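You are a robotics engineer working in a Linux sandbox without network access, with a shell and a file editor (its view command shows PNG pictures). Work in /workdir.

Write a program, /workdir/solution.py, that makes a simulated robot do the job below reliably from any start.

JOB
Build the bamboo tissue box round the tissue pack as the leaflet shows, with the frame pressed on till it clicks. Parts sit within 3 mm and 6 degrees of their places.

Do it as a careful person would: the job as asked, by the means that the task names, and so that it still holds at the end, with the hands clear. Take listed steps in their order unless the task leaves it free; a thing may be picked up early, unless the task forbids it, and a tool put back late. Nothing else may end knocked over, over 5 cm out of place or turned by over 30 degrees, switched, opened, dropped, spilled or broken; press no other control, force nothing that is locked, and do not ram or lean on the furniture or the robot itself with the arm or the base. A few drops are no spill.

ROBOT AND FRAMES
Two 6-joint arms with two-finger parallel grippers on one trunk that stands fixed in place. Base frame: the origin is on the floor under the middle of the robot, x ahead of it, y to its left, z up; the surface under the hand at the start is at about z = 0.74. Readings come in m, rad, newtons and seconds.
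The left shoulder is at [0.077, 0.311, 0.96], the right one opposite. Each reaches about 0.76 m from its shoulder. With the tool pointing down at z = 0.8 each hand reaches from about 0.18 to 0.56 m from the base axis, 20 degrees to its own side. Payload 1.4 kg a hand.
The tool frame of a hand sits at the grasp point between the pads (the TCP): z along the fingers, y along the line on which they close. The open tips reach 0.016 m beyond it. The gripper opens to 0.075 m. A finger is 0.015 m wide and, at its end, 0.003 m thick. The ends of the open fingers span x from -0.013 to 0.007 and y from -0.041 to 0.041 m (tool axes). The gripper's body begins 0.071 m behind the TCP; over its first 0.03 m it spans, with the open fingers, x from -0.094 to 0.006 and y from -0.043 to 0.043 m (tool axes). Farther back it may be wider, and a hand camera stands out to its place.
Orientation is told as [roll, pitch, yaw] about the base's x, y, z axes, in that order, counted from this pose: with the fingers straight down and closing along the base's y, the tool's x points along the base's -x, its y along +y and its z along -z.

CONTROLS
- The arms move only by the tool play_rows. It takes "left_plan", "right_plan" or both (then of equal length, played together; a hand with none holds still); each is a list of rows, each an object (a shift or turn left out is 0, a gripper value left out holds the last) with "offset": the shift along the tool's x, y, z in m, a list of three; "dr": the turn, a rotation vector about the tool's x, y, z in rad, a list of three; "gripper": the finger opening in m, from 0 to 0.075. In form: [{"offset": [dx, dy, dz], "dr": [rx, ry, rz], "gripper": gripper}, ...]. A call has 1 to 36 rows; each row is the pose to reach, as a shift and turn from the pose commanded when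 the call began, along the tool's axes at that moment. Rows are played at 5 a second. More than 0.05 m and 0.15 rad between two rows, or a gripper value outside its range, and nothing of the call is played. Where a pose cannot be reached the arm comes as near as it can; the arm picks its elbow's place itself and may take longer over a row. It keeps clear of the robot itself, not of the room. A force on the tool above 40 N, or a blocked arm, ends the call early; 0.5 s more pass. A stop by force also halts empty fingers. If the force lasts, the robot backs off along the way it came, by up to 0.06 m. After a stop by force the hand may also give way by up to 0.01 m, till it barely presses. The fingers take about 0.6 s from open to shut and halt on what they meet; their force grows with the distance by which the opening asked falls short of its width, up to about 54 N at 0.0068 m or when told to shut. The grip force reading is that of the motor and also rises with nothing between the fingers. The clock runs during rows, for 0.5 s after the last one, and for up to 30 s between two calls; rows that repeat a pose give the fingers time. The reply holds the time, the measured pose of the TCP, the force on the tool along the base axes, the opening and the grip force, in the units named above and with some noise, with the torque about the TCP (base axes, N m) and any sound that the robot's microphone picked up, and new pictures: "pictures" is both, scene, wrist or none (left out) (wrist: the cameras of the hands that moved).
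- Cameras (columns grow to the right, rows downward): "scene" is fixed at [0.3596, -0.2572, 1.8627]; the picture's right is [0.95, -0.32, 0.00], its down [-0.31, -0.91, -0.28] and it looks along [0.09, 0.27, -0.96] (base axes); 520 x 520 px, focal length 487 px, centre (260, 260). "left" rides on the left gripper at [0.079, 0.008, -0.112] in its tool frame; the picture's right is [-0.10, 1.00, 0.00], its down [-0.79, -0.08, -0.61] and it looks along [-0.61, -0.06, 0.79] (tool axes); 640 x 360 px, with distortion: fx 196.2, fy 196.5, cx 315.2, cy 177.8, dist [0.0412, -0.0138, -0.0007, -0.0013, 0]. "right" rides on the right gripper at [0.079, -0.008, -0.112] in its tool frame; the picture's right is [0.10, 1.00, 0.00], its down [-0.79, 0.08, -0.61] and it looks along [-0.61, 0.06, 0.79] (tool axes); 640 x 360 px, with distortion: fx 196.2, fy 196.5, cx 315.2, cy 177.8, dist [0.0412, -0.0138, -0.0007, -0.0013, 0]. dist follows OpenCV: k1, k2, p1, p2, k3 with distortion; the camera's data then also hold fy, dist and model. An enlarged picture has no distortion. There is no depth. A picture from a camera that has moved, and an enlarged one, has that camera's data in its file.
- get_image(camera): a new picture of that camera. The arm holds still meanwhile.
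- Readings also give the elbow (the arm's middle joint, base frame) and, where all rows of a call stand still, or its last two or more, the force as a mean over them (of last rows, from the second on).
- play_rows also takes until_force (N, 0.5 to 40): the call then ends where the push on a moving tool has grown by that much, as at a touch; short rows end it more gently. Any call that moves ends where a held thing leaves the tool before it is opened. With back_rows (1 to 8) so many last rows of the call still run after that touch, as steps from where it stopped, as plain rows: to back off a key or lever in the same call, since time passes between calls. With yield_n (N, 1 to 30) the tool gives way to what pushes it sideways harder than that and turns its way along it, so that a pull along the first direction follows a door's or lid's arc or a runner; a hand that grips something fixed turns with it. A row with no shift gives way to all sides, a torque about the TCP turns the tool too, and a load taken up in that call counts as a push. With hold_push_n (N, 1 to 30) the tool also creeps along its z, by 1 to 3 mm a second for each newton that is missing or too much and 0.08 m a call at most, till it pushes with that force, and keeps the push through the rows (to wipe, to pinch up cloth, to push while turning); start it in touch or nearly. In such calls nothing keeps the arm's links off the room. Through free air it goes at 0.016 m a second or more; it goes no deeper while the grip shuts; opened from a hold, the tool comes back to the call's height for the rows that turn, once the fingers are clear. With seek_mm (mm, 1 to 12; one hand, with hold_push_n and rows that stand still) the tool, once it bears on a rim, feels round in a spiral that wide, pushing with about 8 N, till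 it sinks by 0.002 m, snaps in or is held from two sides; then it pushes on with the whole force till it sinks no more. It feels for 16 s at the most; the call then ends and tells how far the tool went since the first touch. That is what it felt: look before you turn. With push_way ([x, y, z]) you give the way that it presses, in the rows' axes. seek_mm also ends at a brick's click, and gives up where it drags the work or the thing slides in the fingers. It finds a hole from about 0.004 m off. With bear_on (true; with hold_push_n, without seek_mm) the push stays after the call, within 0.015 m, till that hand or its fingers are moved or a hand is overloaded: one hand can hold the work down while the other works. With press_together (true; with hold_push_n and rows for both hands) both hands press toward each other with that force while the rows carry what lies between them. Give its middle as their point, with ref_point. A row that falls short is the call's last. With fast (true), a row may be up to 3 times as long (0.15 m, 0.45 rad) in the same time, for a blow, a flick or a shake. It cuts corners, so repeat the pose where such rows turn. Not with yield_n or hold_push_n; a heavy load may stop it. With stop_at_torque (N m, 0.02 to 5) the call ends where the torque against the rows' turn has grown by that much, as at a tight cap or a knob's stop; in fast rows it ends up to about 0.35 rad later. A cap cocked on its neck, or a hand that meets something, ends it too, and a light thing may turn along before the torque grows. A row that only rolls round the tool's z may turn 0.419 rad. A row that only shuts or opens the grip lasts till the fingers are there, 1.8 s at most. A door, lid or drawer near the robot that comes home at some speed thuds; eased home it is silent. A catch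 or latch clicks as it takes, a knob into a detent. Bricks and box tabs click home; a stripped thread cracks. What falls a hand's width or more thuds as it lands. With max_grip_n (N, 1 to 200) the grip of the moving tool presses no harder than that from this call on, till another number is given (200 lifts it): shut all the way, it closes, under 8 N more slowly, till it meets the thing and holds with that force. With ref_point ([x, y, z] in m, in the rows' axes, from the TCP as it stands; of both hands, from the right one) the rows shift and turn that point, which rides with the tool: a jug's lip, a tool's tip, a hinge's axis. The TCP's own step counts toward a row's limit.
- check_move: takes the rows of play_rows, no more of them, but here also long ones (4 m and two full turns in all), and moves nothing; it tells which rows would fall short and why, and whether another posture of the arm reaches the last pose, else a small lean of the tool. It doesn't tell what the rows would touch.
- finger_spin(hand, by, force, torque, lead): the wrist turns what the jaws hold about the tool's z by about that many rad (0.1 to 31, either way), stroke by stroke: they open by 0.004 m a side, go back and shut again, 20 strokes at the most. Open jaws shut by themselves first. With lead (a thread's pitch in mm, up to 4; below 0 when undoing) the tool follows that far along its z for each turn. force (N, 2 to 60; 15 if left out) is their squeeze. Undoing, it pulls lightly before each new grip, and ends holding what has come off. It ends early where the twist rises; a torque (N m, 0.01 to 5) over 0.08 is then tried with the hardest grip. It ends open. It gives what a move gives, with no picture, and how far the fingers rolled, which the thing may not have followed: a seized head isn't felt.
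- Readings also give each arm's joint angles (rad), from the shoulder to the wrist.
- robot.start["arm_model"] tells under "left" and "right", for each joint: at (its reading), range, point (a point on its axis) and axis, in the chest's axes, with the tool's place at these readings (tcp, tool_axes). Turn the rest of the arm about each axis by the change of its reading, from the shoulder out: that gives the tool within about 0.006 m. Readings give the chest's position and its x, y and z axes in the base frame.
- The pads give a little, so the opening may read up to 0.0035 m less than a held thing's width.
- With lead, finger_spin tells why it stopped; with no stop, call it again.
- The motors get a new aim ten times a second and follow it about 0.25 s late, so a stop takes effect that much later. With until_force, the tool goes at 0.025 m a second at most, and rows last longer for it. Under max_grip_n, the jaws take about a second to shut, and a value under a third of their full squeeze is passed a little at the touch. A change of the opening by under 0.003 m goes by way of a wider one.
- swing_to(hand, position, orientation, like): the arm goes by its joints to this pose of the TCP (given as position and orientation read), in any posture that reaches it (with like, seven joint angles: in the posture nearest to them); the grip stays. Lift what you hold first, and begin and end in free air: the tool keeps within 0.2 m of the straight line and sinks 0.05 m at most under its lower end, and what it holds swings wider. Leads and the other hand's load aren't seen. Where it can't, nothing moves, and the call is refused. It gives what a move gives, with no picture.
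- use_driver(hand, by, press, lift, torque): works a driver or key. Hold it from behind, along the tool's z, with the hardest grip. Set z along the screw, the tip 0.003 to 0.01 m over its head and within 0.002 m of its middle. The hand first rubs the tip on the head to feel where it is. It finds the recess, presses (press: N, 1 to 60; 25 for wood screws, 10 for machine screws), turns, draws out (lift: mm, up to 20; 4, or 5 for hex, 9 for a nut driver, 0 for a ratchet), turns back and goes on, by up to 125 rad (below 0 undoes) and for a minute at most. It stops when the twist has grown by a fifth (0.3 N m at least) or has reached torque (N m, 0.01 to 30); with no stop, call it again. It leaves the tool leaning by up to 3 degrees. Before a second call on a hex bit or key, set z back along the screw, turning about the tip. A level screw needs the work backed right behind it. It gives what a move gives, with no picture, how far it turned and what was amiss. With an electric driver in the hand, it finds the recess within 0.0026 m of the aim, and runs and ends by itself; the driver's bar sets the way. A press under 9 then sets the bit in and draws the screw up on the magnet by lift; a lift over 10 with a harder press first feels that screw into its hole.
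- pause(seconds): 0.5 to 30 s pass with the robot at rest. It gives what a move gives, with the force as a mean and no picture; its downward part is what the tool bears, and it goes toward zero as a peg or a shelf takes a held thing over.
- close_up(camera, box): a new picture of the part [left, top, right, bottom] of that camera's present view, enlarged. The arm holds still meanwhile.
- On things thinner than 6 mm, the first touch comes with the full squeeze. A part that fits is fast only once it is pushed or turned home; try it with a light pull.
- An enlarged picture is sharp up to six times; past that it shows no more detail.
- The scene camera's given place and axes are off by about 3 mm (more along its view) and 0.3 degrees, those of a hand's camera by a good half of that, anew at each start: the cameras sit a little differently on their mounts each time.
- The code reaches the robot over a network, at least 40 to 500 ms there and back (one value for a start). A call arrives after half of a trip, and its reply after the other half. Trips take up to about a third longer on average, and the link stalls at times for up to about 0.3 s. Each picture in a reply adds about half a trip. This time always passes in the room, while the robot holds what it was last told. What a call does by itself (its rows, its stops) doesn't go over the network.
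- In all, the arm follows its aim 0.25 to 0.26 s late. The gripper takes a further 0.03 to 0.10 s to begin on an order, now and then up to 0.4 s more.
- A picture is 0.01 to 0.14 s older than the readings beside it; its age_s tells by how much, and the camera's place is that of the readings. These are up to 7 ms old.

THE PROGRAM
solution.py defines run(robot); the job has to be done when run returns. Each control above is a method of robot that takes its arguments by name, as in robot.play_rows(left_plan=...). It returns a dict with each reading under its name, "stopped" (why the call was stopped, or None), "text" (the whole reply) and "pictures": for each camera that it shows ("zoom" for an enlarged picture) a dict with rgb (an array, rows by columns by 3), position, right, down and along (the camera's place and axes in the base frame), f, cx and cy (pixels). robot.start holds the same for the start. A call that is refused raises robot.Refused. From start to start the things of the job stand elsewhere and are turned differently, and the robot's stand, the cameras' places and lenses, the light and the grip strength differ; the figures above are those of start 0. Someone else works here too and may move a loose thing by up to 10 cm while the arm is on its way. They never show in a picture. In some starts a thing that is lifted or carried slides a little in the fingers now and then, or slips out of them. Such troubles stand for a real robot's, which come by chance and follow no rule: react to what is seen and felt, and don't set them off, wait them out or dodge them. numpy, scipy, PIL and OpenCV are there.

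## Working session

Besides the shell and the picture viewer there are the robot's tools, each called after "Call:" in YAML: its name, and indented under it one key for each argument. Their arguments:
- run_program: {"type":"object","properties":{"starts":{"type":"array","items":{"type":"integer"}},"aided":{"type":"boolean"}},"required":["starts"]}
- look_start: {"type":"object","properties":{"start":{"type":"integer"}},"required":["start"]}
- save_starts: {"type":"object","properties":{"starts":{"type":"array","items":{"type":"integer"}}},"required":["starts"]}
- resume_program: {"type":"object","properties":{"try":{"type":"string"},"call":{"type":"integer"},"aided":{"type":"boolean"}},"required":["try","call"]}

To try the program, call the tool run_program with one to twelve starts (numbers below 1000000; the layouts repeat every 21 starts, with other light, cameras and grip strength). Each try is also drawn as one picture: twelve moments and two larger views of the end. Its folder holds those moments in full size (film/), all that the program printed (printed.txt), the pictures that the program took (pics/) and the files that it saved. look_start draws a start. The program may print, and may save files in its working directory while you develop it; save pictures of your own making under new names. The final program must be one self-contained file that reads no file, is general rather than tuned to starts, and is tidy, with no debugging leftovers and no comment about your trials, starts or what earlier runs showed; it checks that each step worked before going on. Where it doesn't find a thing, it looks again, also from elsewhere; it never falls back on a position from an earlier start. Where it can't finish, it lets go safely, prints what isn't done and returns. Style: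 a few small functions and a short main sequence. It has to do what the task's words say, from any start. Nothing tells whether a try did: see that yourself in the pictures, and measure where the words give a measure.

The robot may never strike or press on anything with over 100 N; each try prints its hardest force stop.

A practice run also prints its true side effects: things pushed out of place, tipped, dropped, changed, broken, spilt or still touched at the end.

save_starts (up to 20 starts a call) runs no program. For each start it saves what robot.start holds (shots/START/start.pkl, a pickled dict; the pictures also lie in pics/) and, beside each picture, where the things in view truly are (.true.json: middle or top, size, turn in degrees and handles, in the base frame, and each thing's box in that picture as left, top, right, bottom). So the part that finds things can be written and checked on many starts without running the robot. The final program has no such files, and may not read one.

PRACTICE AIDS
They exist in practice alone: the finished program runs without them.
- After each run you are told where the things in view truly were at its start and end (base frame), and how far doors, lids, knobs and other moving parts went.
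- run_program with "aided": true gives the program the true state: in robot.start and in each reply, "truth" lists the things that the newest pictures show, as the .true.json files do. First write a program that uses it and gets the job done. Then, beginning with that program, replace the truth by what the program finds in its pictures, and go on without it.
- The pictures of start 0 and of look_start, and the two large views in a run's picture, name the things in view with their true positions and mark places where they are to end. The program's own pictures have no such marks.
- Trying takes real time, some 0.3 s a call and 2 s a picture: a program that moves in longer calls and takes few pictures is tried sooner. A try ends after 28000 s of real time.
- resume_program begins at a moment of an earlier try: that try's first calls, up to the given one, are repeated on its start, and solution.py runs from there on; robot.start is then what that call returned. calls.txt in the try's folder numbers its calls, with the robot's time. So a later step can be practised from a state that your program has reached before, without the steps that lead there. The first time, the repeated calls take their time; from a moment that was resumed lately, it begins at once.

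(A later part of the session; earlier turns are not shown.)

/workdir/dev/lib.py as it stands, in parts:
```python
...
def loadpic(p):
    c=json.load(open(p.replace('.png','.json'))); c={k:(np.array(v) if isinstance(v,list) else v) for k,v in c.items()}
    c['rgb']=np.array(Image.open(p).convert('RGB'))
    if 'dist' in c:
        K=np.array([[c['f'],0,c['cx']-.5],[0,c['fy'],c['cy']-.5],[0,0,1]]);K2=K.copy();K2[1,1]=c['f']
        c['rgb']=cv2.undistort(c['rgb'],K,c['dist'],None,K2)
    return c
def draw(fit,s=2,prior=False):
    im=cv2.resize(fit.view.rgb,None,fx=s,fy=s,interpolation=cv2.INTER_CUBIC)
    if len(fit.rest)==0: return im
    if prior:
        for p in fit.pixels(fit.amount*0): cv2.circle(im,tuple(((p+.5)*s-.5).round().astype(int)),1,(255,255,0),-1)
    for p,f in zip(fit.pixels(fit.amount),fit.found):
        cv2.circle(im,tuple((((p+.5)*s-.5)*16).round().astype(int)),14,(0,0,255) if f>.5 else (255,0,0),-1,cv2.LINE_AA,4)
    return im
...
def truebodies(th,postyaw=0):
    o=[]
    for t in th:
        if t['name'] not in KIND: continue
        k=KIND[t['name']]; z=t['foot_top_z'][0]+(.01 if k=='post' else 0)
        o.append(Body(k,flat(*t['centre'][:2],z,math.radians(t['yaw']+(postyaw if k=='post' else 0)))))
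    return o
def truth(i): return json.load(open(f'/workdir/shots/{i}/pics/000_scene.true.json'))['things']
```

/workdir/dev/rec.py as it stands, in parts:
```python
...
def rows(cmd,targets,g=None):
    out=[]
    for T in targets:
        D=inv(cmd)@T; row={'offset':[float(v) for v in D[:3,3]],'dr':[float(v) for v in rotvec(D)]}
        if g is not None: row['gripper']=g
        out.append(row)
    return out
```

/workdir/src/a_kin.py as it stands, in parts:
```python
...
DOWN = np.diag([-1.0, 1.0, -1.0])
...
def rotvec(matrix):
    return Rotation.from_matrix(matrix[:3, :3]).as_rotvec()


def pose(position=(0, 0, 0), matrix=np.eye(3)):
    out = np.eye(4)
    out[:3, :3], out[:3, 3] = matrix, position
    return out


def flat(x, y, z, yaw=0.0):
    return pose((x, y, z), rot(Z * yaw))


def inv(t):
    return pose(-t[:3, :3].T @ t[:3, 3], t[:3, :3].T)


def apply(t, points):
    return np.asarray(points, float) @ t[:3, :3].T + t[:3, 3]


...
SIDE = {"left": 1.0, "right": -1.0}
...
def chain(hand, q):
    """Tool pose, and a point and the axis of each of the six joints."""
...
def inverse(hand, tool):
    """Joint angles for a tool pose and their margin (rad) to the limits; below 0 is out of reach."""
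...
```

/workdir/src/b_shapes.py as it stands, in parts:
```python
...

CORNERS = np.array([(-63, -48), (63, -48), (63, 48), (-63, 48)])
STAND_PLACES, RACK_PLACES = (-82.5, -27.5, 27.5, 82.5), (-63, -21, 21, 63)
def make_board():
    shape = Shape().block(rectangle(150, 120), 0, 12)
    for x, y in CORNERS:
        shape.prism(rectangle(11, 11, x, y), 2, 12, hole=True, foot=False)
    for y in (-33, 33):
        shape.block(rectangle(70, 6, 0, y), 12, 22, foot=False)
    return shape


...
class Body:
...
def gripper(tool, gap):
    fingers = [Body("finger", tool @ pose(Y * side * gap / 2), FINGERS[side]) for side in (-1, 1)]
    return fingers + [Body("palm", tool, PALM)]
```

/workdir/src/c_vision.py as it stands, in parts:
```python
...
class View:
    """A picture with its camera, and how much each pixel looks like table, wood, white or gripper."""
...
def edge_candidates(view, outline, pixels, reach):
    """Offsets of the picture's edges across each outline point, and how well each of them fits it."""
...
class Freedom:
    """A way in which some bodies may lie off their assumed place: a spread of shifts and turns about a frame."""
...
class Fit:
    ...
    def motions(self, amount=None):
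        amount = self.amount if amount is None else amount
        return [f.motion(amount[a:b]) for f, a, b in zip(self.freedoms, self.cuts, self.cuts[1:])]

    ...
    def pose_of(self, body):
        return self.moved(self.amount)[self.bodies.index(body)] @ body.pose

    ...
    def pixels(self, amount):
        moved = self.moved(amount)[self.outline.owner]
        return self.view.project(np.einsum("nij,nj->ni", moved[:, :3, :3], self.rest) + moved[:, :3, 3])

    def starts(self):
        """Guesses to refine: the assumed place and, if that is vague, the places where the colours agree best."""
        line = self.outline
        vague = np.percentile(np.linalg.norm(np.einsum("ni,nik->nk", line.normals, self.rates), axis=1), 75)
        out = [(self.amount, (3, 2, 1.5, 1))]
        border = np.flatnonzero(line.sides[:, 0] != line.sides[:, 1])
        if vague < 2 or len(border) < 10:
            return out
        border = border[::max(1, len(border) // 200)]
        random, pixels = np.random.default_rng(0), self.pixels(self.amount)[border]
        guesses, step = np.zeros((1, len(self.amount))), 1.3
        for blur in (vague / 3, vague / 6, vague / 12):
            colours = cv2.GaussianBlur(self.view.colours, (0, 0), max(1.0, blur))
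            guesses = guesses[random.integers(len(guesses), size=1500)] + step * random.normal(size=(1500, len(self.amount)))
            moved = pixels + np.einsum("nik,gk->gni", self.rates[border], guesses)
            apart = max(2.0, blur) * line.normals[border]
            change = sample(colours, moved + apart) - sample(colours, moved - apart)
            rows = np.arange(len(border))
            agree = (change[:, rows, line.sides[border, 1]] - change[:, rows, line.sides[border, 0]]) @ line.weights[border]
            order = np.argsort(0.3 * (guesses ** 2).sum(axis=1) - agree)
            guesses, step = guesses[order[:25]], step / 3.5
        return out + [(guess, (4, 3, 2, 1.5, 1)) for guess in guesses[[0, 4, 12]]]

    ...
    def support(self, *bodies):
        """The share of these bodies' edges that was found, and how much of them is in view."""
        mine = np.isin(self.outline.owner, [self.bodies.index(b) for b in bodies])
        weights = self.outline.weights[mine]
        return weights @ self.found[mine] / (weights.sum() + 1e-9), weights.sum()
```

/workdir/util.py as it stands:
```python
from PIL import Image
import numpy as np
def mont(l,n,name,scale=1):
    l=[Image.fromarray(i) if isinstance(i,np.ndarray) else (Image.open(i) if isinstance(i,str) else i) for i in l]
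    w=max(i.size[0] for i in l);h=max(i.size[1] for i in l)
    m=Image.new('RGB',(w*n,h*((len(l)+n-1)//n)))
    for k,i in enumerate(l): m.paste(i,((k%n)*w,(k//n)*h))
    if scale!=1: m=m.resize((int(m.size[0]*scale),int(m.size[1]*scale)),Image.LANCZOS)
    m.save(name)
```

```bash
cd /workdir; sed -i 's/CORNERS = np.array(\[(-63, -48), (63, -48), (63, 48), (-63, 48)\])/CORNERS = np.array([(-64, -49), (64, -49), (64, 49), (-64, 49)])/; s/rectangle(11, 11/rectangle(10.6, 10.6/' src/b_shapes.py
cat > dev/cal1.py <<'E'
exec(open('dev/lib.py').read())
def shots(run):
    log=pickle.load(open(run+'/log.pkl','rb')); files=sorted(glob.glob(run+'/pics/*.png'))[3:]; out=[]; last=None; k=0
    for name,kw,r,dt in log:
        if 'left_position' in r: last=r
        if name in('get_image','close_up'): out.append((kw['camera'],files[k],last,name)); k+=1
    return out
def meas(r,h): return pose(r[h+'_position'],Rotation.from_euler('xyz',r[h+'_orientation']).as_matrix()@DOWN)
if __name__=='__main__':
  res={}
  for st in (10,3,7):
    S=shots(f'runs/005_start{st}')
    th=pickle.load(open(f'runs/005_start{st}/log.pkl','rb'))[2][2]['truth']
    th+= [t for t in truth(st) if t['name'] not in [x['name'] for x in th]]
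    B=truebodies(th,180); d=[]
    for cam,fn,r,name in S:
        if cam=='scene' and name=='close_up':
            v=View(loadpic(fn)); f=Fit(v,B,[Freedom(B,flat(.5,0,.74),[.006,.006,0,0,0,0])]+[Freedom([b],b.pose,[.0005,.0005,0,0,0,.01]) for b in B])
            d.append(f.amount[:2]*6)
            for b in B:
                if f.support(b)[1]>(30 if b.kind in('post','short','long') else 110): b.pose=pose(b.pose[:3,3],f.pose_of(b)[:3,:3])
    print(st,np.array(d).T)
    ims=[];rows=[]
    for cam,fn,r,name in S:
        if cam=='scene': continue
        v=View(loadpic(fn))
        if v.f>400: continue
        T=meas(r,cam); G=gripper(T,r[cam+'_finger_gap'])
        f=Fit(v,B+G,[Freedom(B,T,[.008,.008,.008,.05,.05,.05])]+[Freedom([b],b.pose,[.0003,.0003,0,0,0,.002]) for b in B if b.kind not in('post','short','long')])
        D=f.motions()[0]; true=inv(D)@T; sup=f.support(*B)
        cov=np.linalg.inv(f.information)[:6,:6]
        rows.append(dict(h=cam,q=np.delete(r[cam+'_joint angles'],2),T=T,true=true,sup=sup,cov=cov,mount=inv(T)@v.camera,fn=fn,B=[(b.kind,f.pose_of(b)) for b in B],gap=r[cam+'_finger_gap']))
        if st==10: print(cam,np.round(sup,2),(true[:3,3]-T[:3,3])*1000,np.degrees(rotvec(true@inv(T))),np.sqrt(np.diag(cov))[:3]*8)
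        ims.append(draw(f,1,True))
    res[st]=rows
    if st==10: mont(ims[:6]+ims[26:32],3,'pics/m1.png')
  pickle.dump(res,open('dev/cal1.pkl','wb'))
E
export OMP_NUM_THREADS=1 OPENBLAS_NUM_THREADS=1; time python3 dev/cal1.py
```

```text
10 [[-5.008 -3.257 -7.68  -4.825 -4.088 -5.684]
 [-5.147 -3.861 -3.905 -4.612 -5.917 -4.622]]
left [  0.83 139.22] [-0.134 -4.987  2.542] [-0.136  1.077  2.925] [0.293 0.571 0.874]
left [  0.84 307.39] [ 2.198  5.835 -3.273] [ 2.432 -0.494  2.848] [0.531 0.613 0.361]
left [  0.92 253.75] [-2.416  3.223  2.103] [0.987 0.036 2.732] [0.441 0.591 0.325]
left [  0.87 307.67] [ 0.26  -1.888  1.45 ] [-0.327  1.31   2.478] [0.343 0.198 0.484]
left [  0.91 339.4 ] [-3.861  1.103 -5.369] [0.086 1.473 2.36 ] [0.17  0.268 0.223]
left [  0.9  538.75] [-4.449  3.157 -2.822] [ 1.815 -0.387  2.646] [0.19  0.227 0.214]
left [  0.91 485.65] [-4.468  3.095  0.28 ] [1.347 0.091 2.822] [0.183 0.206 0.329]
left [  0.9  433.93] [-4.198  2.223  0.658] [1.304 0.108 2.911] [0.252 0.167 0.353]
left [  0.9  239.19] [-0.401 -2.421  2.004] [0.729 0.934 2.877] [0.258 0.435 0.471]
left [  0.93 433.32] [-3.915  5.768 -6.844] [ 0.533 -1.33   2.101] [0.269 0.328 0.29 ]
left [  0.76 196.07] [ 0.832 -2.186  1.691] [0.195 0.938 2.946] [0.334 0.771 0.555]
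left [  0.89 364.04] [-3.748 -3.412 -0.417] [0.085 0.574 2.846] [0.103 0.123 0.186]
left [  0.86 269.44] [-4.471  4.657  0.801] [0.489 0.278 3.209] [0.325 0.241 0.436]
left [  0.85 235.56] [-3.781  3.748  1.96 ] [0.323 0.573 2.973] [0.661 0.627 0.596]
left [  0.91 257.81] [-3.928 -2.341 -0.658] [0.63  0.451 2.707] [0.452 0.324 0.742]
left [  0.93 464.76] [-1.39   9.369 -7.927] [0.476 0.308 2.583] [0.506 0.413 0.58 ]
left [  0.92 516.39] [-1.48   6.501 -1.889] [ 2.104 -0.718  2.902] [0.367 0.375 0.403]
left [  0.93 462.71] [-2.69  -1.288  0.357] [0.557 0.917 2.865] [0.153 0.134 0.218]
left [  0.87 427.35] [-4.752  4.897 -7.525] [ 2.356 -0.637  2.762] [0.399 0.389 0.469]
left [  0.84 355.02] [-4.177  3.821  1.242] [ 1.431 -0.173  2.906] [0.197 0.169 0.394]
left [  0.86 143.3 ] [ 2.178 -1.745  0.25 ] [ 0.143 -0.301  2.494] [0.372 0.548 0.54 ]
left [  0.82 430.93] [-3.07  -2.282  1.319] [0.758 0.509 2.869] [0.197 0.173 0.364]
left [  0.87 371.81] [-4.859  1.751  0.066] [1.302 0.121 2.777] [0.192 0.152 0.298]
left [  0.87 624.84] [-4.263  1.659 -0.25 ] [ 1.261 -0.297  2.635] [0.175 0.149 0.238]
left [  0.88 740.68] [-0.532  1.318 -4.916] [ 2.108 -0.318  2.749] [0.3   0.324 0.305]
left [  0.89 489.03] [-0.998  7.502 -4.576] [ 2.14  -0.915  2.633] [0.384 0.256 0.441]
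right [  0.99 356.74] [ 1.09  -1.807 -2.649] [-2.273 -0.711  1.055] [0.375 0.234 0.373]
right [  0.85 472.86] [ 0.488  3.768 -1.209] [-1.852 -1.946  0.844] [0.198 0.176 0.203]
right [  0.92 627.88] [ 2.778 -0.391 -4.1  ] [-2.483 -1.393  0.9  ] [0.284 0.253 0.265]
right [ 0.99 66.05] [-1.688 -2.439 -4.152] [-1.244  1.991  1.493] [4.505 4.15  3.53 ]
right [  0.93 429.03] [ 2.591 -1.995 -5.052] [-2.428 -1.768  1.198] [0.408 0.333 0.342]
right [  0.97 133.95] [ 0.145  3.228 -0.119] [-2.345  0.033  0.922] [0.981 1.579 1.719]
right [  0.92 503.92] [-0.352  3.598 -2.488] [-1.842 -2.236  1.099] [0.238 0.202 0.294]
right [  0.92 547.21] [ 2.522  0.182 -3.846] [-2.292 -1.963  0.219] [0.309 0.275 0.326]
right [  0.91 474.01] [ 0.766  0.432 -2.508] [-2.325 -1.413  0.748] [0.423 0.338 0.452]
right [  0.97 413.11] [ 1.938 -4.531 -5.079] [-2.384 -1.277  1.39 ] [0.576 0.461 0.483]
right [  1.   238.36] [ 2.007 -1.146 -2.883] [-2.642  0.586  0.812] [0.827 0.809 0.654]
right [  0.92 444.13] [ 0.747  1.114 -5.127] [-2.388 -1.377  0.761] [0.523 0.406 0.506]
right [  0.94 594.  ] [ 3.125 -0.471 -3.073] [-2.226 -0.257  0.976] [0.354 0.329 0.32 ]
right [  0.94 489.48] [ 4.296  0.644 -5.718] [-1.867 -2.371  1.1  ] [0.283 0.373 0.422]
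right [  0.9  353.43] [ 2.77   0.225 -0.275] [-1.974 -1.193 -0.665] [0.192 0.175 0.263]
right [  0.9 469.9] [ 2.125 -0.039 -0.49 ] [-2.437 -0.02   0.722] [0.395 0.325 0.51 ]
right [  0.94 298.36] [ 0.663 -3.824 -1.679] [-2.12   0.47   0.992] [0.539 0.979 0.893]
right [0. 0.] [-0.  0. -0.] [ 0. -0. -0.] [8. 8. 8.]
right [  0.91 479.8 ] [-0.197  1.872 -0.79 ] [-2.087 -0.675  0.769] [0.457 0.399 0.627]
right [  0.93 616.24] [ 2.997 -1.604 -7.864] [-1.98  -2.844  1.067] [0.2   0.241 0.269]
right [  0.9 625.8] [ 2.161  1.983 -4.232] [-1.975 -2.3   -0.282] [0.186 0.249 0.238]
right [  0.94 625.94] [ 2.316 -0.614 -6.59 ] [-2.865 -1.101  0.194] [0.219 0.192 0.207]
right [  0.96 621.52] [ 2.793  0.053 -3.954] [-2.397 -1.22   1.125] [0.238 0.241 0.224]
right [  0.98 363.55] [ 1.464 -4.83  -4.342] [-2.409 -1.184  0.834] [0.485 0.28  0.513]
right [  0.93 433.56] [ 0.599 -1.697 -6.54 ] [-2.653 -1.874  1.021] [0.395 0.28  0.268]
right [  0.97 561.79] [ 3.894  1.599 -7.274] [-1.697 -2.776  1.062] [0.241 0.352 0.317]
3 [[3.022 1.666 1.791 3.798 4.564 2.018]
 [3.479 4.968 4.71  4.905 3.867 3.938]]
7 [[ -2.4    -4.958  -3.512  -5.432  -5.731]
 [ -8.044  -8.449 -11.215  -9.664  -7.03 ]]
real	1m23.097s
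user	1m22.404s
sys	0m6.083s
```

View /workdir/pics/m1.png

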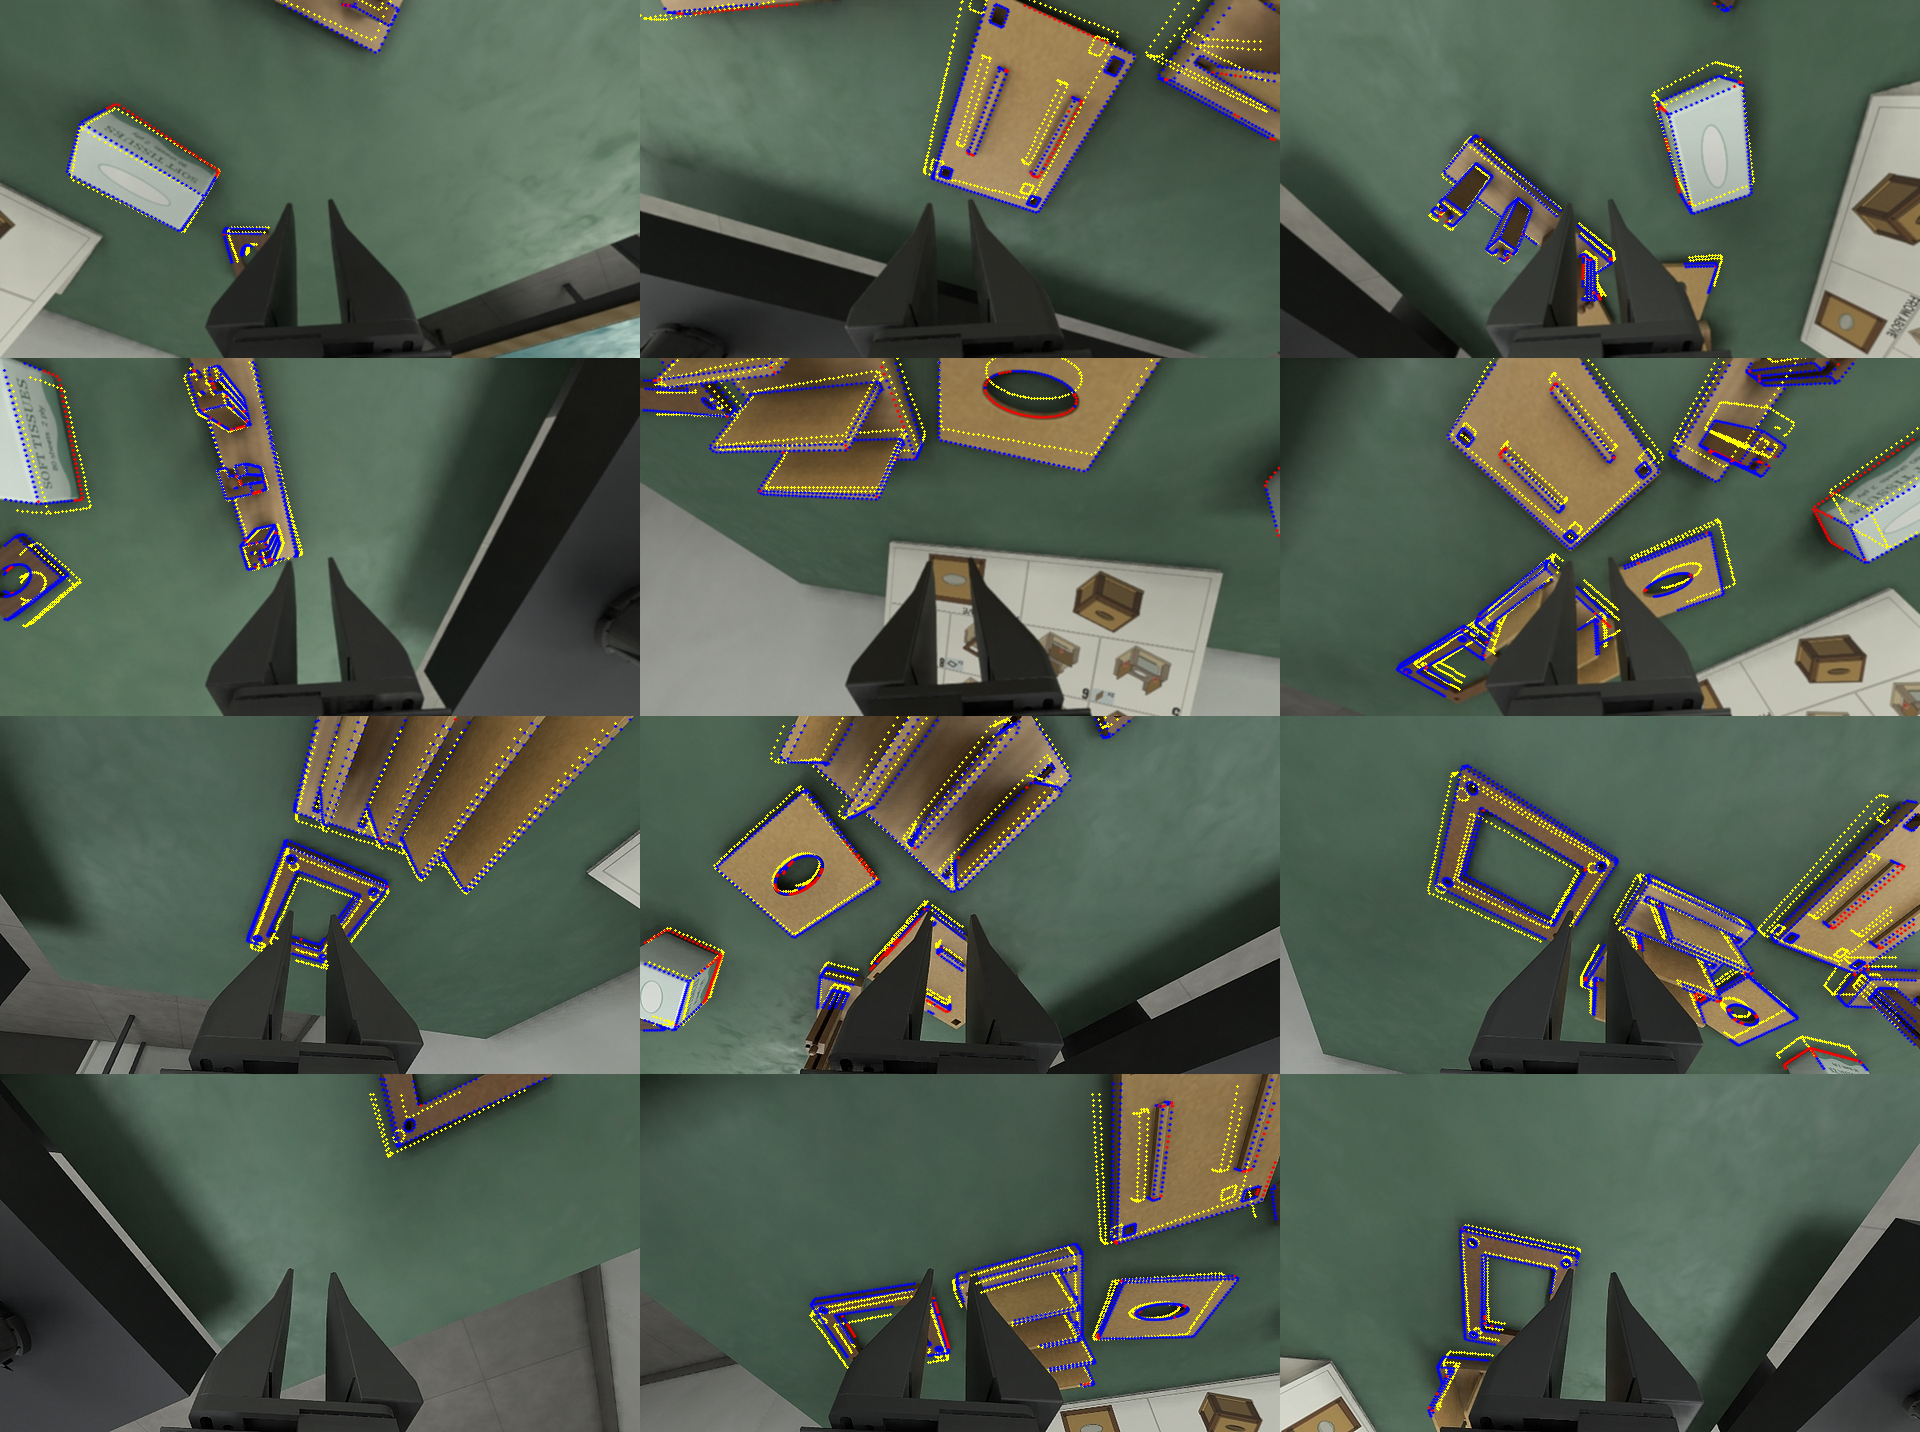

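```bash
cd /workdir; cat > dev/cal2.py <<'E'
exec(open('dev/lib.py').read())
import matplotlib; matplotlib.use('Agg'); import matplotlib.pyplot as plt
res=pickle.load(open('dev/cal1.pkl','rb'))
def torque(h,q):
    T,P,A=chain(h,q)
    com=[(P[1]+P[2])/2,(P[2]+P[3])/2,(P[3]+P[4])/2,P[4],apply(T,(-.044,0,-.09))];m=[1.2,1.0,.45,.35,.75];first=[1,2,3,4,5]
    return np.array([sum(np.cross(c-P[j],-Z*9.8*mm)@A[j] for c,mm,f in zip(com,m,first) if f>=j) for j in range(6)])
fig,ax=plt.subplots(6,6,figsize=(20,14))
for r,(st,h) in enumerate(itertools.product(res,SIDE)):
    R=[x for x in res[st] if x['h']==h and x['sup'][1]>200]
    q=np.array([inverse(h,x['T'])[0] for x in R]); dq=np.degrees(np.array([inverse(h,x['true'])[0] for x in R])-q); tq=np.array([torque(h,a) for a in q])
    for j in range(6):
        if j in(0,5):
            step=np.sign(np.diff(q[:,j],prepend=q[0,j]));ax[r,j].scatter(q[:,j],dq[:,j],c=step,cmap='coolwarm')
        else: ax[r,j].scatter(tq[:,j],dq[:,j],c=q[:,j])
        ax[r,j].set_title(f'{st} {h} j{j+1}')
plt.tight_layout();plt.savefig('pics/m1.png',dpi=90)
E
python3 dev/cal2.py
```

```text
Traceback (most recent call last):
  File "/workdir/dev/cal2.py", line 2, in <module>
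    import matplotlib; matplotlib.use('Agg'); import matplotlib.pyplot as plt
    ^^^^^^^^^^^^^^^^^
ModuleNotFoundError: No module named 'matplotlib'
```

View /workdir/pics/m1.png

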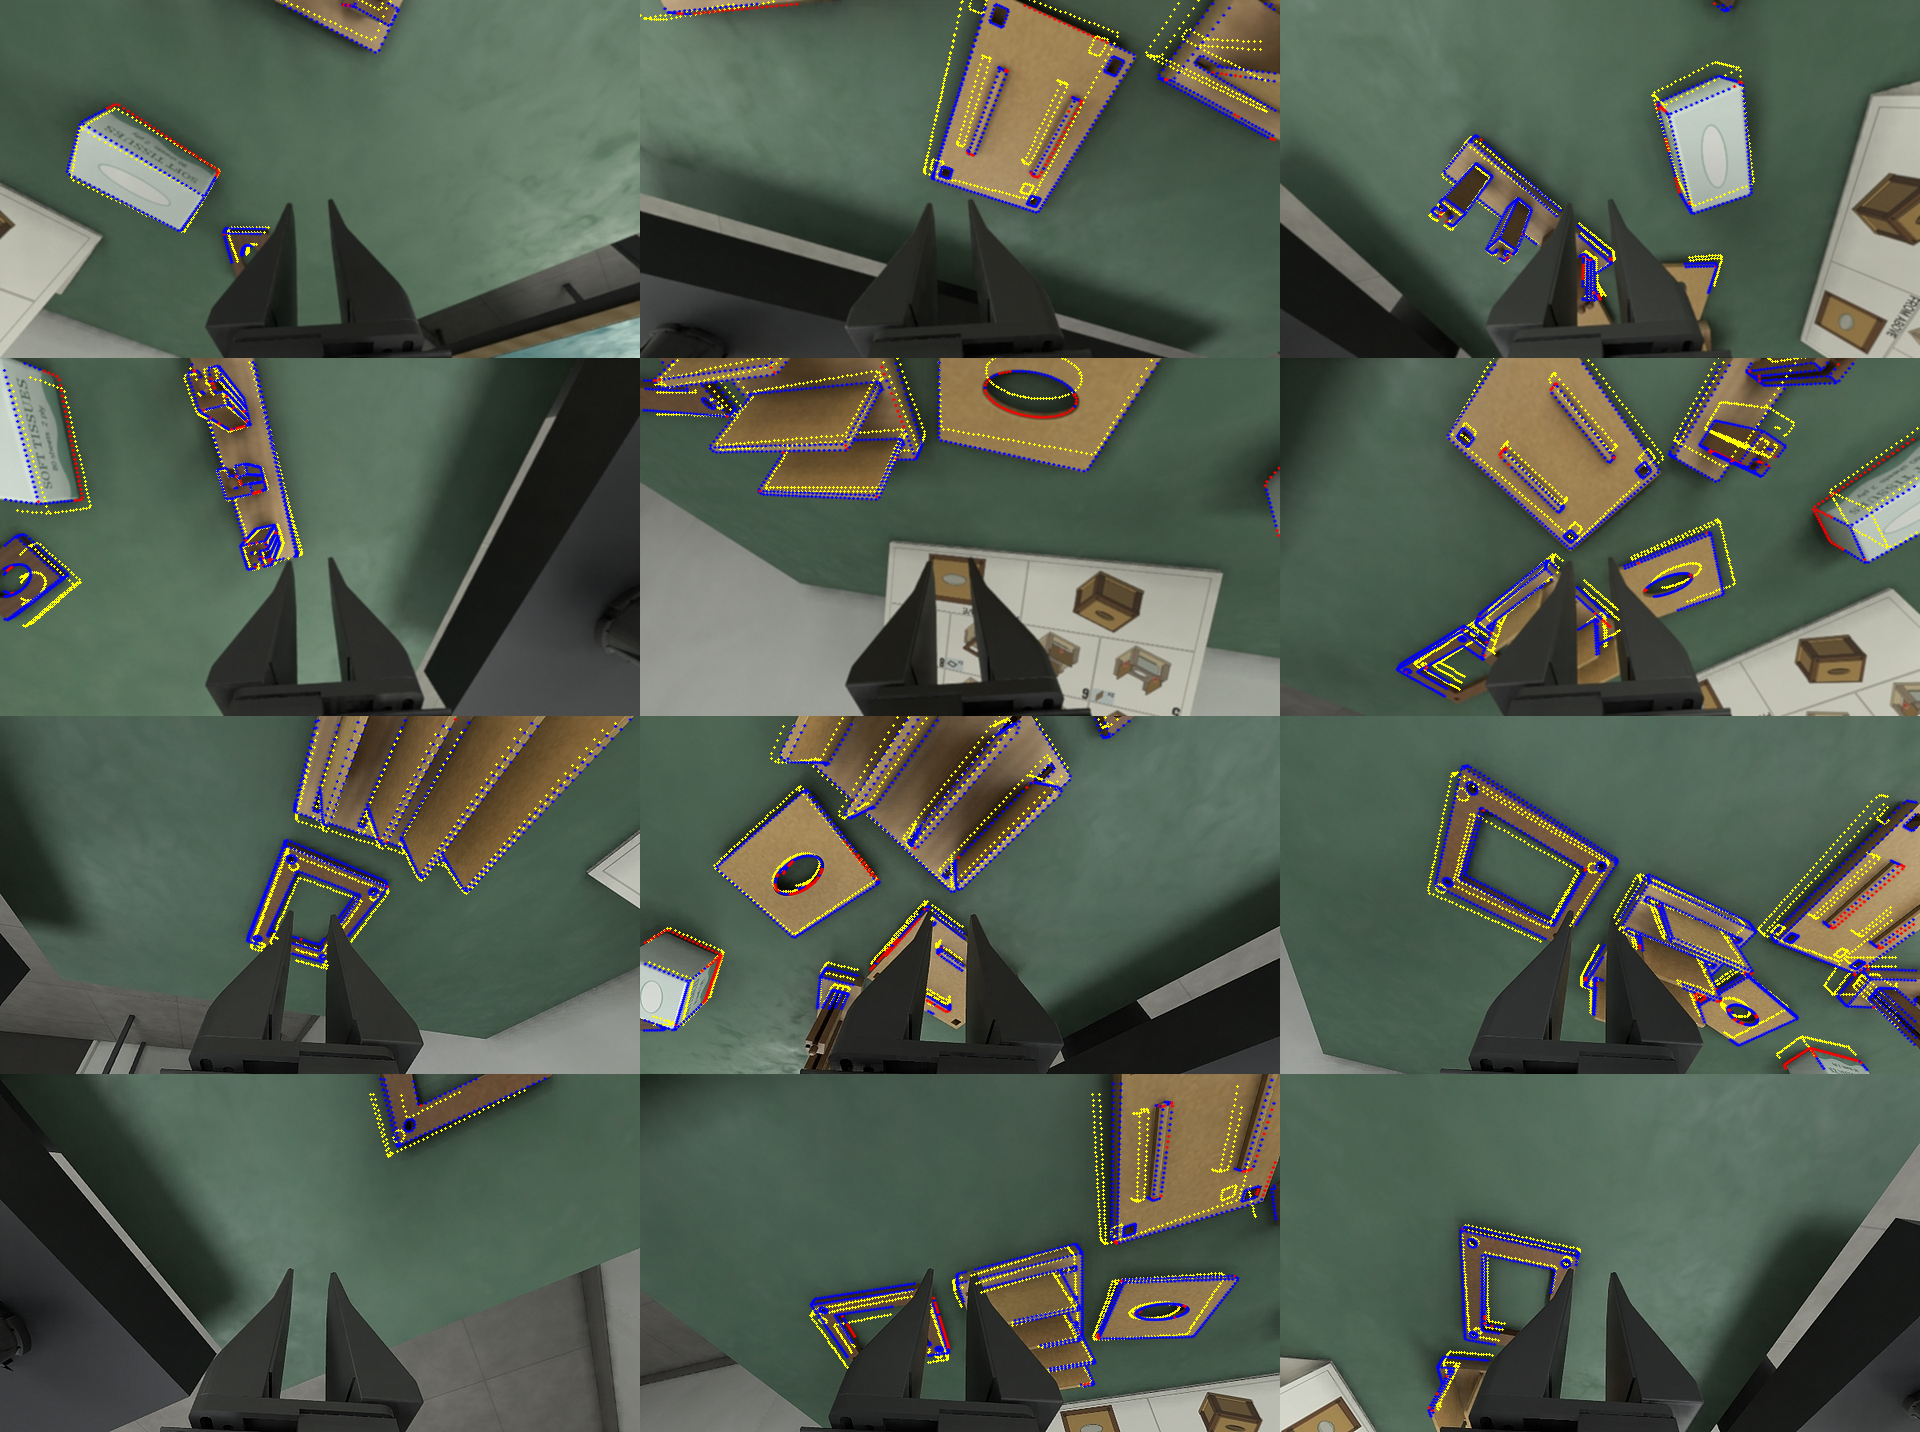

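```bash
cd /workdir; cat > dev/cal2.py <<'E'
exec(open('dev/lib.py').read())
res=pickle.load(open('dev/cal1.pkl','rb'))
def torque(h,q):
    T,P,A=chain(h,q)
    com=[(P[1]+P[2])/2,(P[2]+P[3])/2,(P[3]+P[4])/2,P[4],apply(T,(-.044,0,-.09))];m=[1.2,1.0,.45,.35,.75];first=[1,2,3,4,5]
    return np.array([sum(np.cross(c-P[j],-Z*9.8*mm)@A[j] for c,mm,f in zip(com,m,first) if f>=j) for j in range(6)])
def cols(h,q,step,sets):
    T,P,A=chain(h,q); p=T[:3,3]; R=T[:3,:3]
    J=np.r_[np.cross(A,p-P).T,A.T]; tq=torque(h,q); o=[];sg=[]
    if 'off' in sets: o.append(J); sg+=[.03]*6
    if 'flex' in sets: o.append((J*tq)[:,1:5]); sg+=[.003,.003,.02,.02]
    if 'sign' in sets: o.append((J*np.tanh(tq/.05))[:,3:6]); sg+=[.01]*3
    if 'step' in sets: o.append(J*step); sg+=[.005]*6
    if 'gain' in sets: o.append(J*(q-[0,.6,1.3,.9,1.57,0])); sg+=[.01]*6
    if 'tool' in sets: o.append(np.r_[R,np.zeros((3,3))]); sg+=[.01]*3
    if 'toolr' in sets: o.append(np.r_[np.zeros((3,3)),R]); sg+=[.02]*3
    if 'base' in sets: o.append(np.r_[np.eye(3),np.zeros((3,3))]); sg+=[.01]*3
    if 'baser' in sets: o.append(np.r_[np.cross(np.eye(3),p-P[0]).T,np.eye(3)][:,:2]); sg+=[.01]*2
    if 'link' in sets: o.append(np.r_[np.array([P[2]-P[1],P[3]-P[2],P[4]-P[3]]).T,np.zeros((3,3))]); sg+=[.01]*3
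    return np.hstack(o),np.array(sg)
W=np.r_[[1/.0007]*3,[1/.003]*3]
for sets in (['off'],['off','tool'],['off','base'],['off','base','tool'],['off','base','tool','toolr','baser'],['off','base','tool','flex'],['off','base','tool','flex','sign'],['off','base','tool','flex','step'],['off','base','tool','flex','gain'],['off','base','tool','flex','link'],['off','base','tool','flex','toolr','baser'],['off','base','tool','flex','toolr','baser','sign','step','gain','link']):
    out=[];par=[]
    for st,h in itertools.product(res,SIDE):
        R=[x for x in res[st] if x['h']==h]; q=np.array([inverse(h,x['T'])[0] for x in R]); step=np.sign(np.diff(q,axis=0,prepend=q[:1]))
        k=[i for i,x in enumerate(R) if x['sup'][1]>250]
        A=[];b=[]
        for i in k:
            c,sg=cols(h,q[i],step[i],sets);A.append(c*sg*W[:,None]);b.append(W*np.r_[R[i]['true'][:3,3]-R[i]['T'][:3,3],rotvec(R[i]['true']@inv(R[i]['T']))])
        A=np.array(A);b=np.array(b);e=[]
        for i in range(len(k)):
            a=np.delete(A,i,0).reshape(-1,A.shape[2]);x=np.linalg.solve(a.T@a+np.eye(a.shape[1]),a.T@np.delete(b,i,0).ravel());e.append((b[i]-A[i]@x)/W)
        out.append(np.sqrt(np.mean(np.square(e),0)));par.append(x*sg*1000)
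    o=np.mean(out,0);print(sets,o[:3]*1000,np.degrees(o[3:]))
    if sets==['off','base','tool','flex'] or len(sets)>8 : print(np.round(par,0).astype(int))
E
python3 dev/cal2.py
```

```text
['off'] [2.793 3.302 3.469] [0.544 0.474 0.184]
['off', 'tool'] [2.675 3.129 3.102] [0.544 0.463 0.187]
['off', 'base'] [1.733 2.092 2.743] [0.533 0.419 0.182]
['off', 'base', 'tool'] [1.256 1.565 2.623] [0.53  0.409 0.186]
['off', 'base', 'tool', 'toolr', 'baser'] [1.197 1.393 1.727] [0.342 0.364 0.177]
['off', 'base', 'tool', 'flex'] [1.368 1.523 2.681] [0.561 0.43  0.184]
[[  6 -17 -10  10  22  52   1   4   2 -19   2   0  -4   3   0  -6]
 [ 11 -12  -6 -16  47  -6   0   4  -2   7  -2   0   1   0   3  -1]
 [  8 -14  -8 -50  25  22   1   4  -3 -11   2  -1  -6  -9   0  -3]
 [  9 -12 -23 -51  28 -18   1   5  -4   0  -2  -1  -2 -12   1  -2]
 [  1 -29  51 -86  16 -15   1 -10  25  14   0  -3  -7 -19   0 -12]
 [  7 -13 -13  -2  44 -42   1   1  11  23  -2   0   3  -5   6  -4]]
['off', 'base', 'tool', 'flex', 'sign'] [1.418 1.578 2.723] [0.561 0.44  0.188]
['off', 'base', 'tool', 'flex', 'step'] [1.388 1.488 2.789] [0.566 0.427 0.185]
['off', 'base', 'tool', 'flex', 'gain'] [1.37  1.55  2.724] [0.562 0.423 0.183]
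['off', 'base', 'tool', 'flex', 'link'] [1.507 1.514 2.76 ] [0.565 0.439 0.184]
['off', 'base', 'tool', 'flex', 'toolr', 'baser'] [1.228 1.413 1.713] [0.37  0.388 0.179]
['off', 'base', 'tool', 'flex', 'toolr', 'baser', 'sign', 'step', 'gain', 'link'] [1.351 1.414 1.841] [0.337 0.369 0.187]
[[  4  -1 -22  26   7  36   2   3  -6   1  -1   0   0   0  -1   0  -1  -1  -1   1  -2   7  -5   1  -1   2   0  -4  -4  -1 -16   3   0  -9   6 -31  -2  -1   2]
 [ 12  10  -4 -13  39  -3   0   4   5   0  -3   4   0   2  -1   0   1   0  -1   0  -7  -4  -3   0   0  -2   0   3   4  -3  -2   0   2  -2   2 -20   8  -6  -3]
 [  8  -4 -27 -27  16  16   2   2 -10  -6  -2   4   0  -1   0  -1  -1   0   0   1   3  11  -8   4  -1   3  -1  -6  -1  -1  -7  -9   1  -6   3 -21  -7   0   2]
 [  9  -5 -26 -44  22 -12   2   3 -11  -2   1   2   0   2  -1  -1  -1   0   0   0 -10   6  -3   2   0  -2  -1  -2   2   2  -5 -11   1  -2  -2 -15  -7 -11  -3]
 [  2 -41  26 -60  -5  -8   4  -8 -25  -4   3  -2   0   0  -1   1  -1  -1  -1  -1  15  17 -40   2  -2  -1  -3  -6  -4  -6   4 -20   3  -3  17 -19 -43  26 -10]
 [  6  15  -6  -5  35 -29   0   0   7  -4   1   8   0   2  -2  -1   0   1   0   2  -1  -1  -4   2   0  -2   0   4   5   3 -13  -4   5  -4   2 -29  -1  -3  -1]]
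```

```bash
cd /workdir; cat > dev/cal3.py <<'E'
exec(open('dev/lib.py').read())
res=pickle.load(open('dev/cal1.pkl','rb'))
def resid(f):
    off,fits=edge_candidates(f.view,f.outline,f.pixels(f.amount),3); near=fits*np.exp(-.5*(off/1.0)**2); k=near.argmax(1); i=np.arange(len(k))
    return off[i,k],near[i,k]>.25
for st,h in itertools.product(res,SIDE):
    A=[];bb=[]
    R=[x for x in res[st] if x['h']==h and x['sup'][1]>420][:8]
    H=np.zeros((4,4));g=np.zeros(4);rms=[]
    for x in R:
        v=View(loadpic(x['fn'])); B=[Body(k,p) for k,p in x['B']]; G=gripper(x['T'],x['gap'])
        f=Fit(v,B+G,[Freedom(B,x['T'],[.001]*3+[.004]*3)])
        r,ok=resid(f); L=f.outline; ok&=np.array([B[o].kind not in('pack','lid','plate') for o in L.owner]); px=(f.pixels(f.amount)-v.centre)
        Jc=np.einsum('ni,nik->nk',L.normals,f.rates)[ok]
        Ji=np.c_[(L.normals*px).sum(1),L.normals,(L.normals*px).sum(1)*(px**2).sum(1)/v.f**2][ok]; r=r[ok]
        Pj=lambda M: M-Jc@np.linalg.lstsq(Jc,M,rcond=None)[0]
        Ji=Pj(Ji); r=Pj(r); H+=Ji.T@Ji; g+=Ji.T@r; rms.append(r.std())
    print(st,h,len(R),'df,dcx,dcy,k1',np.round(np.linalg.solve(H,g),4),np.round(np.linalg.solve(H[:3,:3],g[:3]),4),np.round(rms,2))
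E
python3 dev/cal3.py
```

```text
10 left 8 df,dcx,dcy,k1 [0.001 0.4   0.104 0.001] [0.   0.36 0.14] [0.65 0.63 0.6  0.71 0.51 0.64 0.57 0.62]
10 right 8 df,dcx,dcy,k1 [-0.002  0.281  0.206  0.   ] [-0.002  0.249  0.223] [0.54 0.56 0.46 0.49 0.59 0.59 0.62 0.45]
3 left 6 df,dcx,dcy,k1 [ 0.004  0.403  0.69  -0.003] [0.002 0.63  0.719] [0.49 0.43 0.49 0.44 0.59 0.58]
3 right 8 df,dcx,dcy,k1 [-0.003  0.166 -0.426 -0.001] [-0.003  0.148 -0.45 ] [0.5  0.65 0.49 0.65 0.52 0.45 0.59 0.61]
7 left 4 df,dcx,dcy,k1 [ 0.002  0.682  0.497 -0.002] [0.003 0.671 0.652] [0.65 0.57 0.63 0.5 ]
7 right 8 df,dcx,dcy,k1 [ 0.002  0.086  0.168 -0.001] [0.003 0.155 0.116] [0.43 0.64 0.58 0.49 0.38 0.43 0.41 0.51]
```

```bash
cd /workdir; cat > dev/cal4.py <<'E'
exec(open('dev/cal2.py').read().split('W=np.r_')[0])
def cols2(h,q,step,sets):
    T,P,A=chain(h,q); p=T[:3,3]; c,sg=cols(h,q,step,sets); o=[c];sg=list(sg); J=np.r_[np.cross(A,p-P).T,A.T]
    if 'dh' in sets:
        for j in range(1,6):
            F=np.array([A[j-1],A[j],np.cross(A[j-1],A[j])]) if j not in(2,3) else np.array([A[j],P[j]-P[j-1],np.cross(A[j],P[j]-P[j-1])])
            F/=np.linalg.norm(F,axis=1)[:,None]
            o.append(np.r_[F.T,np.zeros((3,3))]);o.append(np.r_[np.cross(F,p-P[j]).T,F.T]); sg+=[.004]*3+[.02]*3
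    if 'sin' in sets:
        for k in (1,2): o+=[J*np.sin(k*q),J*np.cos(k*q)]; sg+=[.01]*12
    return np.hstack(o),np.array(sg)
W=np.r_[[1/.0007]*3,[1/.003]*3]
b0=['off','base','tool','toolr','baser']
for sets in (b0,b0+['dh'],b0+['sin'],b0+['dh','sin','flex']):
    out=[]
    for st,h in itertools.product(res,SIDE):
        R=[x for x in res[st] if x['h']==h]; q=np.array([inverse(h,x['T'])[0] for x in R]); step=np.sign(np.diff(q,axis=0,prepend=q[:1]))
        k=[i for i,x in enumerate(R) if x['sup'][1]>250]
        A=[];b=[]
        for i in k:
            c,sg=cols2(h,q[i],step[i],sets);A.append(c*sg*W[:,None]);b.append(W*np.r_[R[i]['true'][:3,3]-R[i]['T'][:3,3],rotvec(R[i]['true']@inv(R[i]['T']))])
        A=np.array(A);b=np.array(b);e=[]
        for i in range(len(k)):
            a=np.delete(A,i,0).reshape(-1,A.shape[2]);x=np.linalg.solve(a.T@a+np.eye(a.shape[1]),a.T@np.delete(b,i,0).ravel());e.append((b[i]-A[i]@x)/W)
        e=np.array(e)*np.r_[[1000]*3,[57.3]*3]
        out.append(np.sqrt(np.mean(np.square(e),0)))
        if sets==b0 and (st,h)in((7,'left'),):
            for i,ee in zip(k,e): print(np.round(q[i],2),np.round(ee,1),np.round(np.degrees(inverse(h,R[i]['true'])[0]-q[i]),1),np.round(R[i]['sup'],2))
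    print(sets);print(np.round(out,2))
E
python3 dev/cal4.py
```

```text
[ 0.04  0.63  1.27  1.23  1.58 -1.78] [-0.9 -1.8 -1.7  0.1  0.2  0.1] [ 0.2 -6.7 10.  -9.5  0.4 -0.6] [  0.89 380.24]
[0.42 0.85 1.03 0.69 1.46 0.36] [ 4.2 -3.4  5.8 -0.4  0.4 -0.1] [ 1.2 -5.9  8.9 -8.7  1.5 -0.4] [  0.87 419.15]
[ 0.61  0.83  0.94  1.37  1.57 -0.03] [-1.9 -0.4 -0.4  0.  -0.2 -0.2] [  2.2  -6.3  10.9 -10.4   1.5   1. ] [  0.91 504.3 ]
[ 0.33  0.2   1.93  1.01  1.57 -0.12] [ 2.   0.9  0.9 -0.1 -0.   0. ] [ 1.7 -4.7  5.3 -6.7  1.2  0.8] [  0.94 399.27]
[ 0.15  0.29  1.78  1.08  1.57 -0.73] [ 1.7 -0.9  0.6  0.4  0.2 -0. ] [ 1.3 -5.2  6.1 -7.   1.2  0.4] [  0.97 317.04]
[-0.1   0.78  1.    1.36  1.57  0.48] [ 1.   2.9  1.8 -0.1 -0.8  0. ] [ -0.2  -7.   10.2 -10.1   0.8  -1. ] [  0.84 374.14]
[ 0.93  0.38  1.87  0.49  2.18 -0.35] [ -9.6  10.5 -15.2   2.3   1.    0.1] [ 3.6 -1.8  6.7 -6.3  3.1  2.4] [  0.87 358.14]
[-0.02  0.39  1.69  0.79  1.6   0.53] [-0.1  1.8 -0.3 -0.5  0.5  0.2] [ 0.  -4.9  6.  -6.7  0.6 -0.8] [  0.93 431.48]
[ 0.05  0.32  1.82  1.03  1.57 -1.21] [ 0.8 -0.   1.3 -0.1  0.5  0.1] [ 0.2 -5.4  6.2 -6.8  0.4 -0.5] [  0.92 277.15]
[-0.13  0.32  1.74  1.08  1.57 -1.87] [ 0.2 -1.5 -0.1 -0.   0.7  0. ] [-0.5 -5.5  6.4 -6.8  0.2 -1.3] [  0.97 308.68]
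[ 0.76 -0.4   2.5   0.57  1.57 -1.63] [ 4.8 -3.1  1.1 -1.2 -0.5  1.1] [ 4.1 -5.6  4.7 -5.7  2.9  3.1] [  0.92 334.91]
[ 0.89  0.41  1.56  1.17  1.58 -0.43] [ 1.9 -1.6 -1.1 -0.6 -0.8  0. ] [ 3.1 -3.8  6.2 -8.8  1.6  2.2] [  0.84 401.09]
[-0.04  0.35  1.79  0.88  1.52  0.62] [-1.4  1.4  0.2  0.2  0.3  0.4] [ 0.1 -5.1  5.9 -6.8  1.2 -0.5] [  0.93 354.47]
[0.77 0.46 1.57 0.96 1.33 0.52] [-1.4 -5.3  0.1  0.2 -0.9  0. ] [ 3.2 -3.5  5.2 -8.1  2.7  2. ] [  0.88 314.31]
[ 0.28  0.16  2.    0.98  1.57 -0.91] [ 2.1 -1.3  3.  -0.2  0.2  0. ] [ 1.5 -5.3  5.2 -6.1  0.7  0.7] [  0.95 415.16]
[-0.15  0.45  1.6   1.1   1.57  0.26] [-2.1  1.2  0.1  0.3  0.3  0.1] [ 0.  -5.4  6.8 -7.5  1.1 -0.8] [  0.91 362.73]
[ 0.16  0.42  1.69  1.04  1.57 -0.82] [ 1.  -2.1 -0.3  0.3  0.3 -0.2] [ 1.2 -5.2  6.9 -7.8  1.1  0.2] [  0.96 365.61]
[ 0.34  0.61  1.27  1.27  1.57 -0.33] [ 0.3 -0.1 -0.6 -0.1 -0.1 -0.2] [ 1.4 -5.9  8.9 -9.2  1.1  0.4] [  0.95 519.85]
[0.75 0.74 1.04 1.35 1.57 1.27] [-3.9  0.2  2.  -0.2 -0.7 -0.2] [ 2.4 -4.6  7.6 -8.5  1.6  1.3] [  0.94 687.11]
[ 1.02  0.86  0.94  1.34  1.57 -0.48] [-1.4  0.1  2.6 -1.  -0.4 -0.2] [  2.6  -5.6  10.1 -10.8   1.1   1.5] [  0.93 407.79]
['off', 'base', 'tool', 'toolr', 'baser']
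[[0.89 1.03 1.33 0.29 0.29 0.15]
 [0.79 0.9  1.23 0.19 0.37 0.18]
 [0.85 1.01 1.48 0.29 0.32 0.13]
 [0.83 1.43 1.53 0.3  0.35 0.16]
 [3.01 3.07 3.85 0.66 0.53 0.28]
 [0.82 0.91 0.93 0.33 0.33 0.16]]
['off', 'base', 'tool', 'toolr', 'baser', 'dh']
[[1.09 1.17 1.43 0.32 0.3  0.21]
 [0.79 1.   1.24 0.21 0.38 0.16]
 [0.93 1.16 2.04 0.31 0.34 0.2 ]
 [0.72 1.44 1.57 0.3  0.33 0.2 ]
 [3.01 2.26 4.94 0.69 0.44 0.27]
 [0.81 0.9  1.04 0.36 0.36 0.17]]
['off', 'base', 'tool', 'toolr', 'baser', 'sin']
[[0.94 1.09 1.58 0.29 0.32 0.17]
 [0.84 0.99 1.25 0.17 0.37 0.2 ]
 [0.98 1.15 1.67 0.27 0.37 0.15]
 [0.87 1.42 1.6  0.3  0.37 0.2 ]
 [3.88 3.06 4.   0.57 0.4  0.32]
 [0.91 0.95 1.02 0.3  0.29 0.14]]
['off', 'base', 'tool', 'toolr', 'baser', 'dh', 'sin', 'flex']
[[1.11 1.23 1.55 0.35 0.39 0.2 ]
 [0.75 0.96 1.22 0.18 0.4  0.17]
 [1.01 1.19 1.97 0.29 0.46 0.2 ]
 [0.71 1.47 1.71 0.3  0.35 0.2 ]
 [3.03 2.15 4.12 0.52 0.39 0.29]
 [0.84 0.85 1.15 0.34 0.31 0.12]]
```

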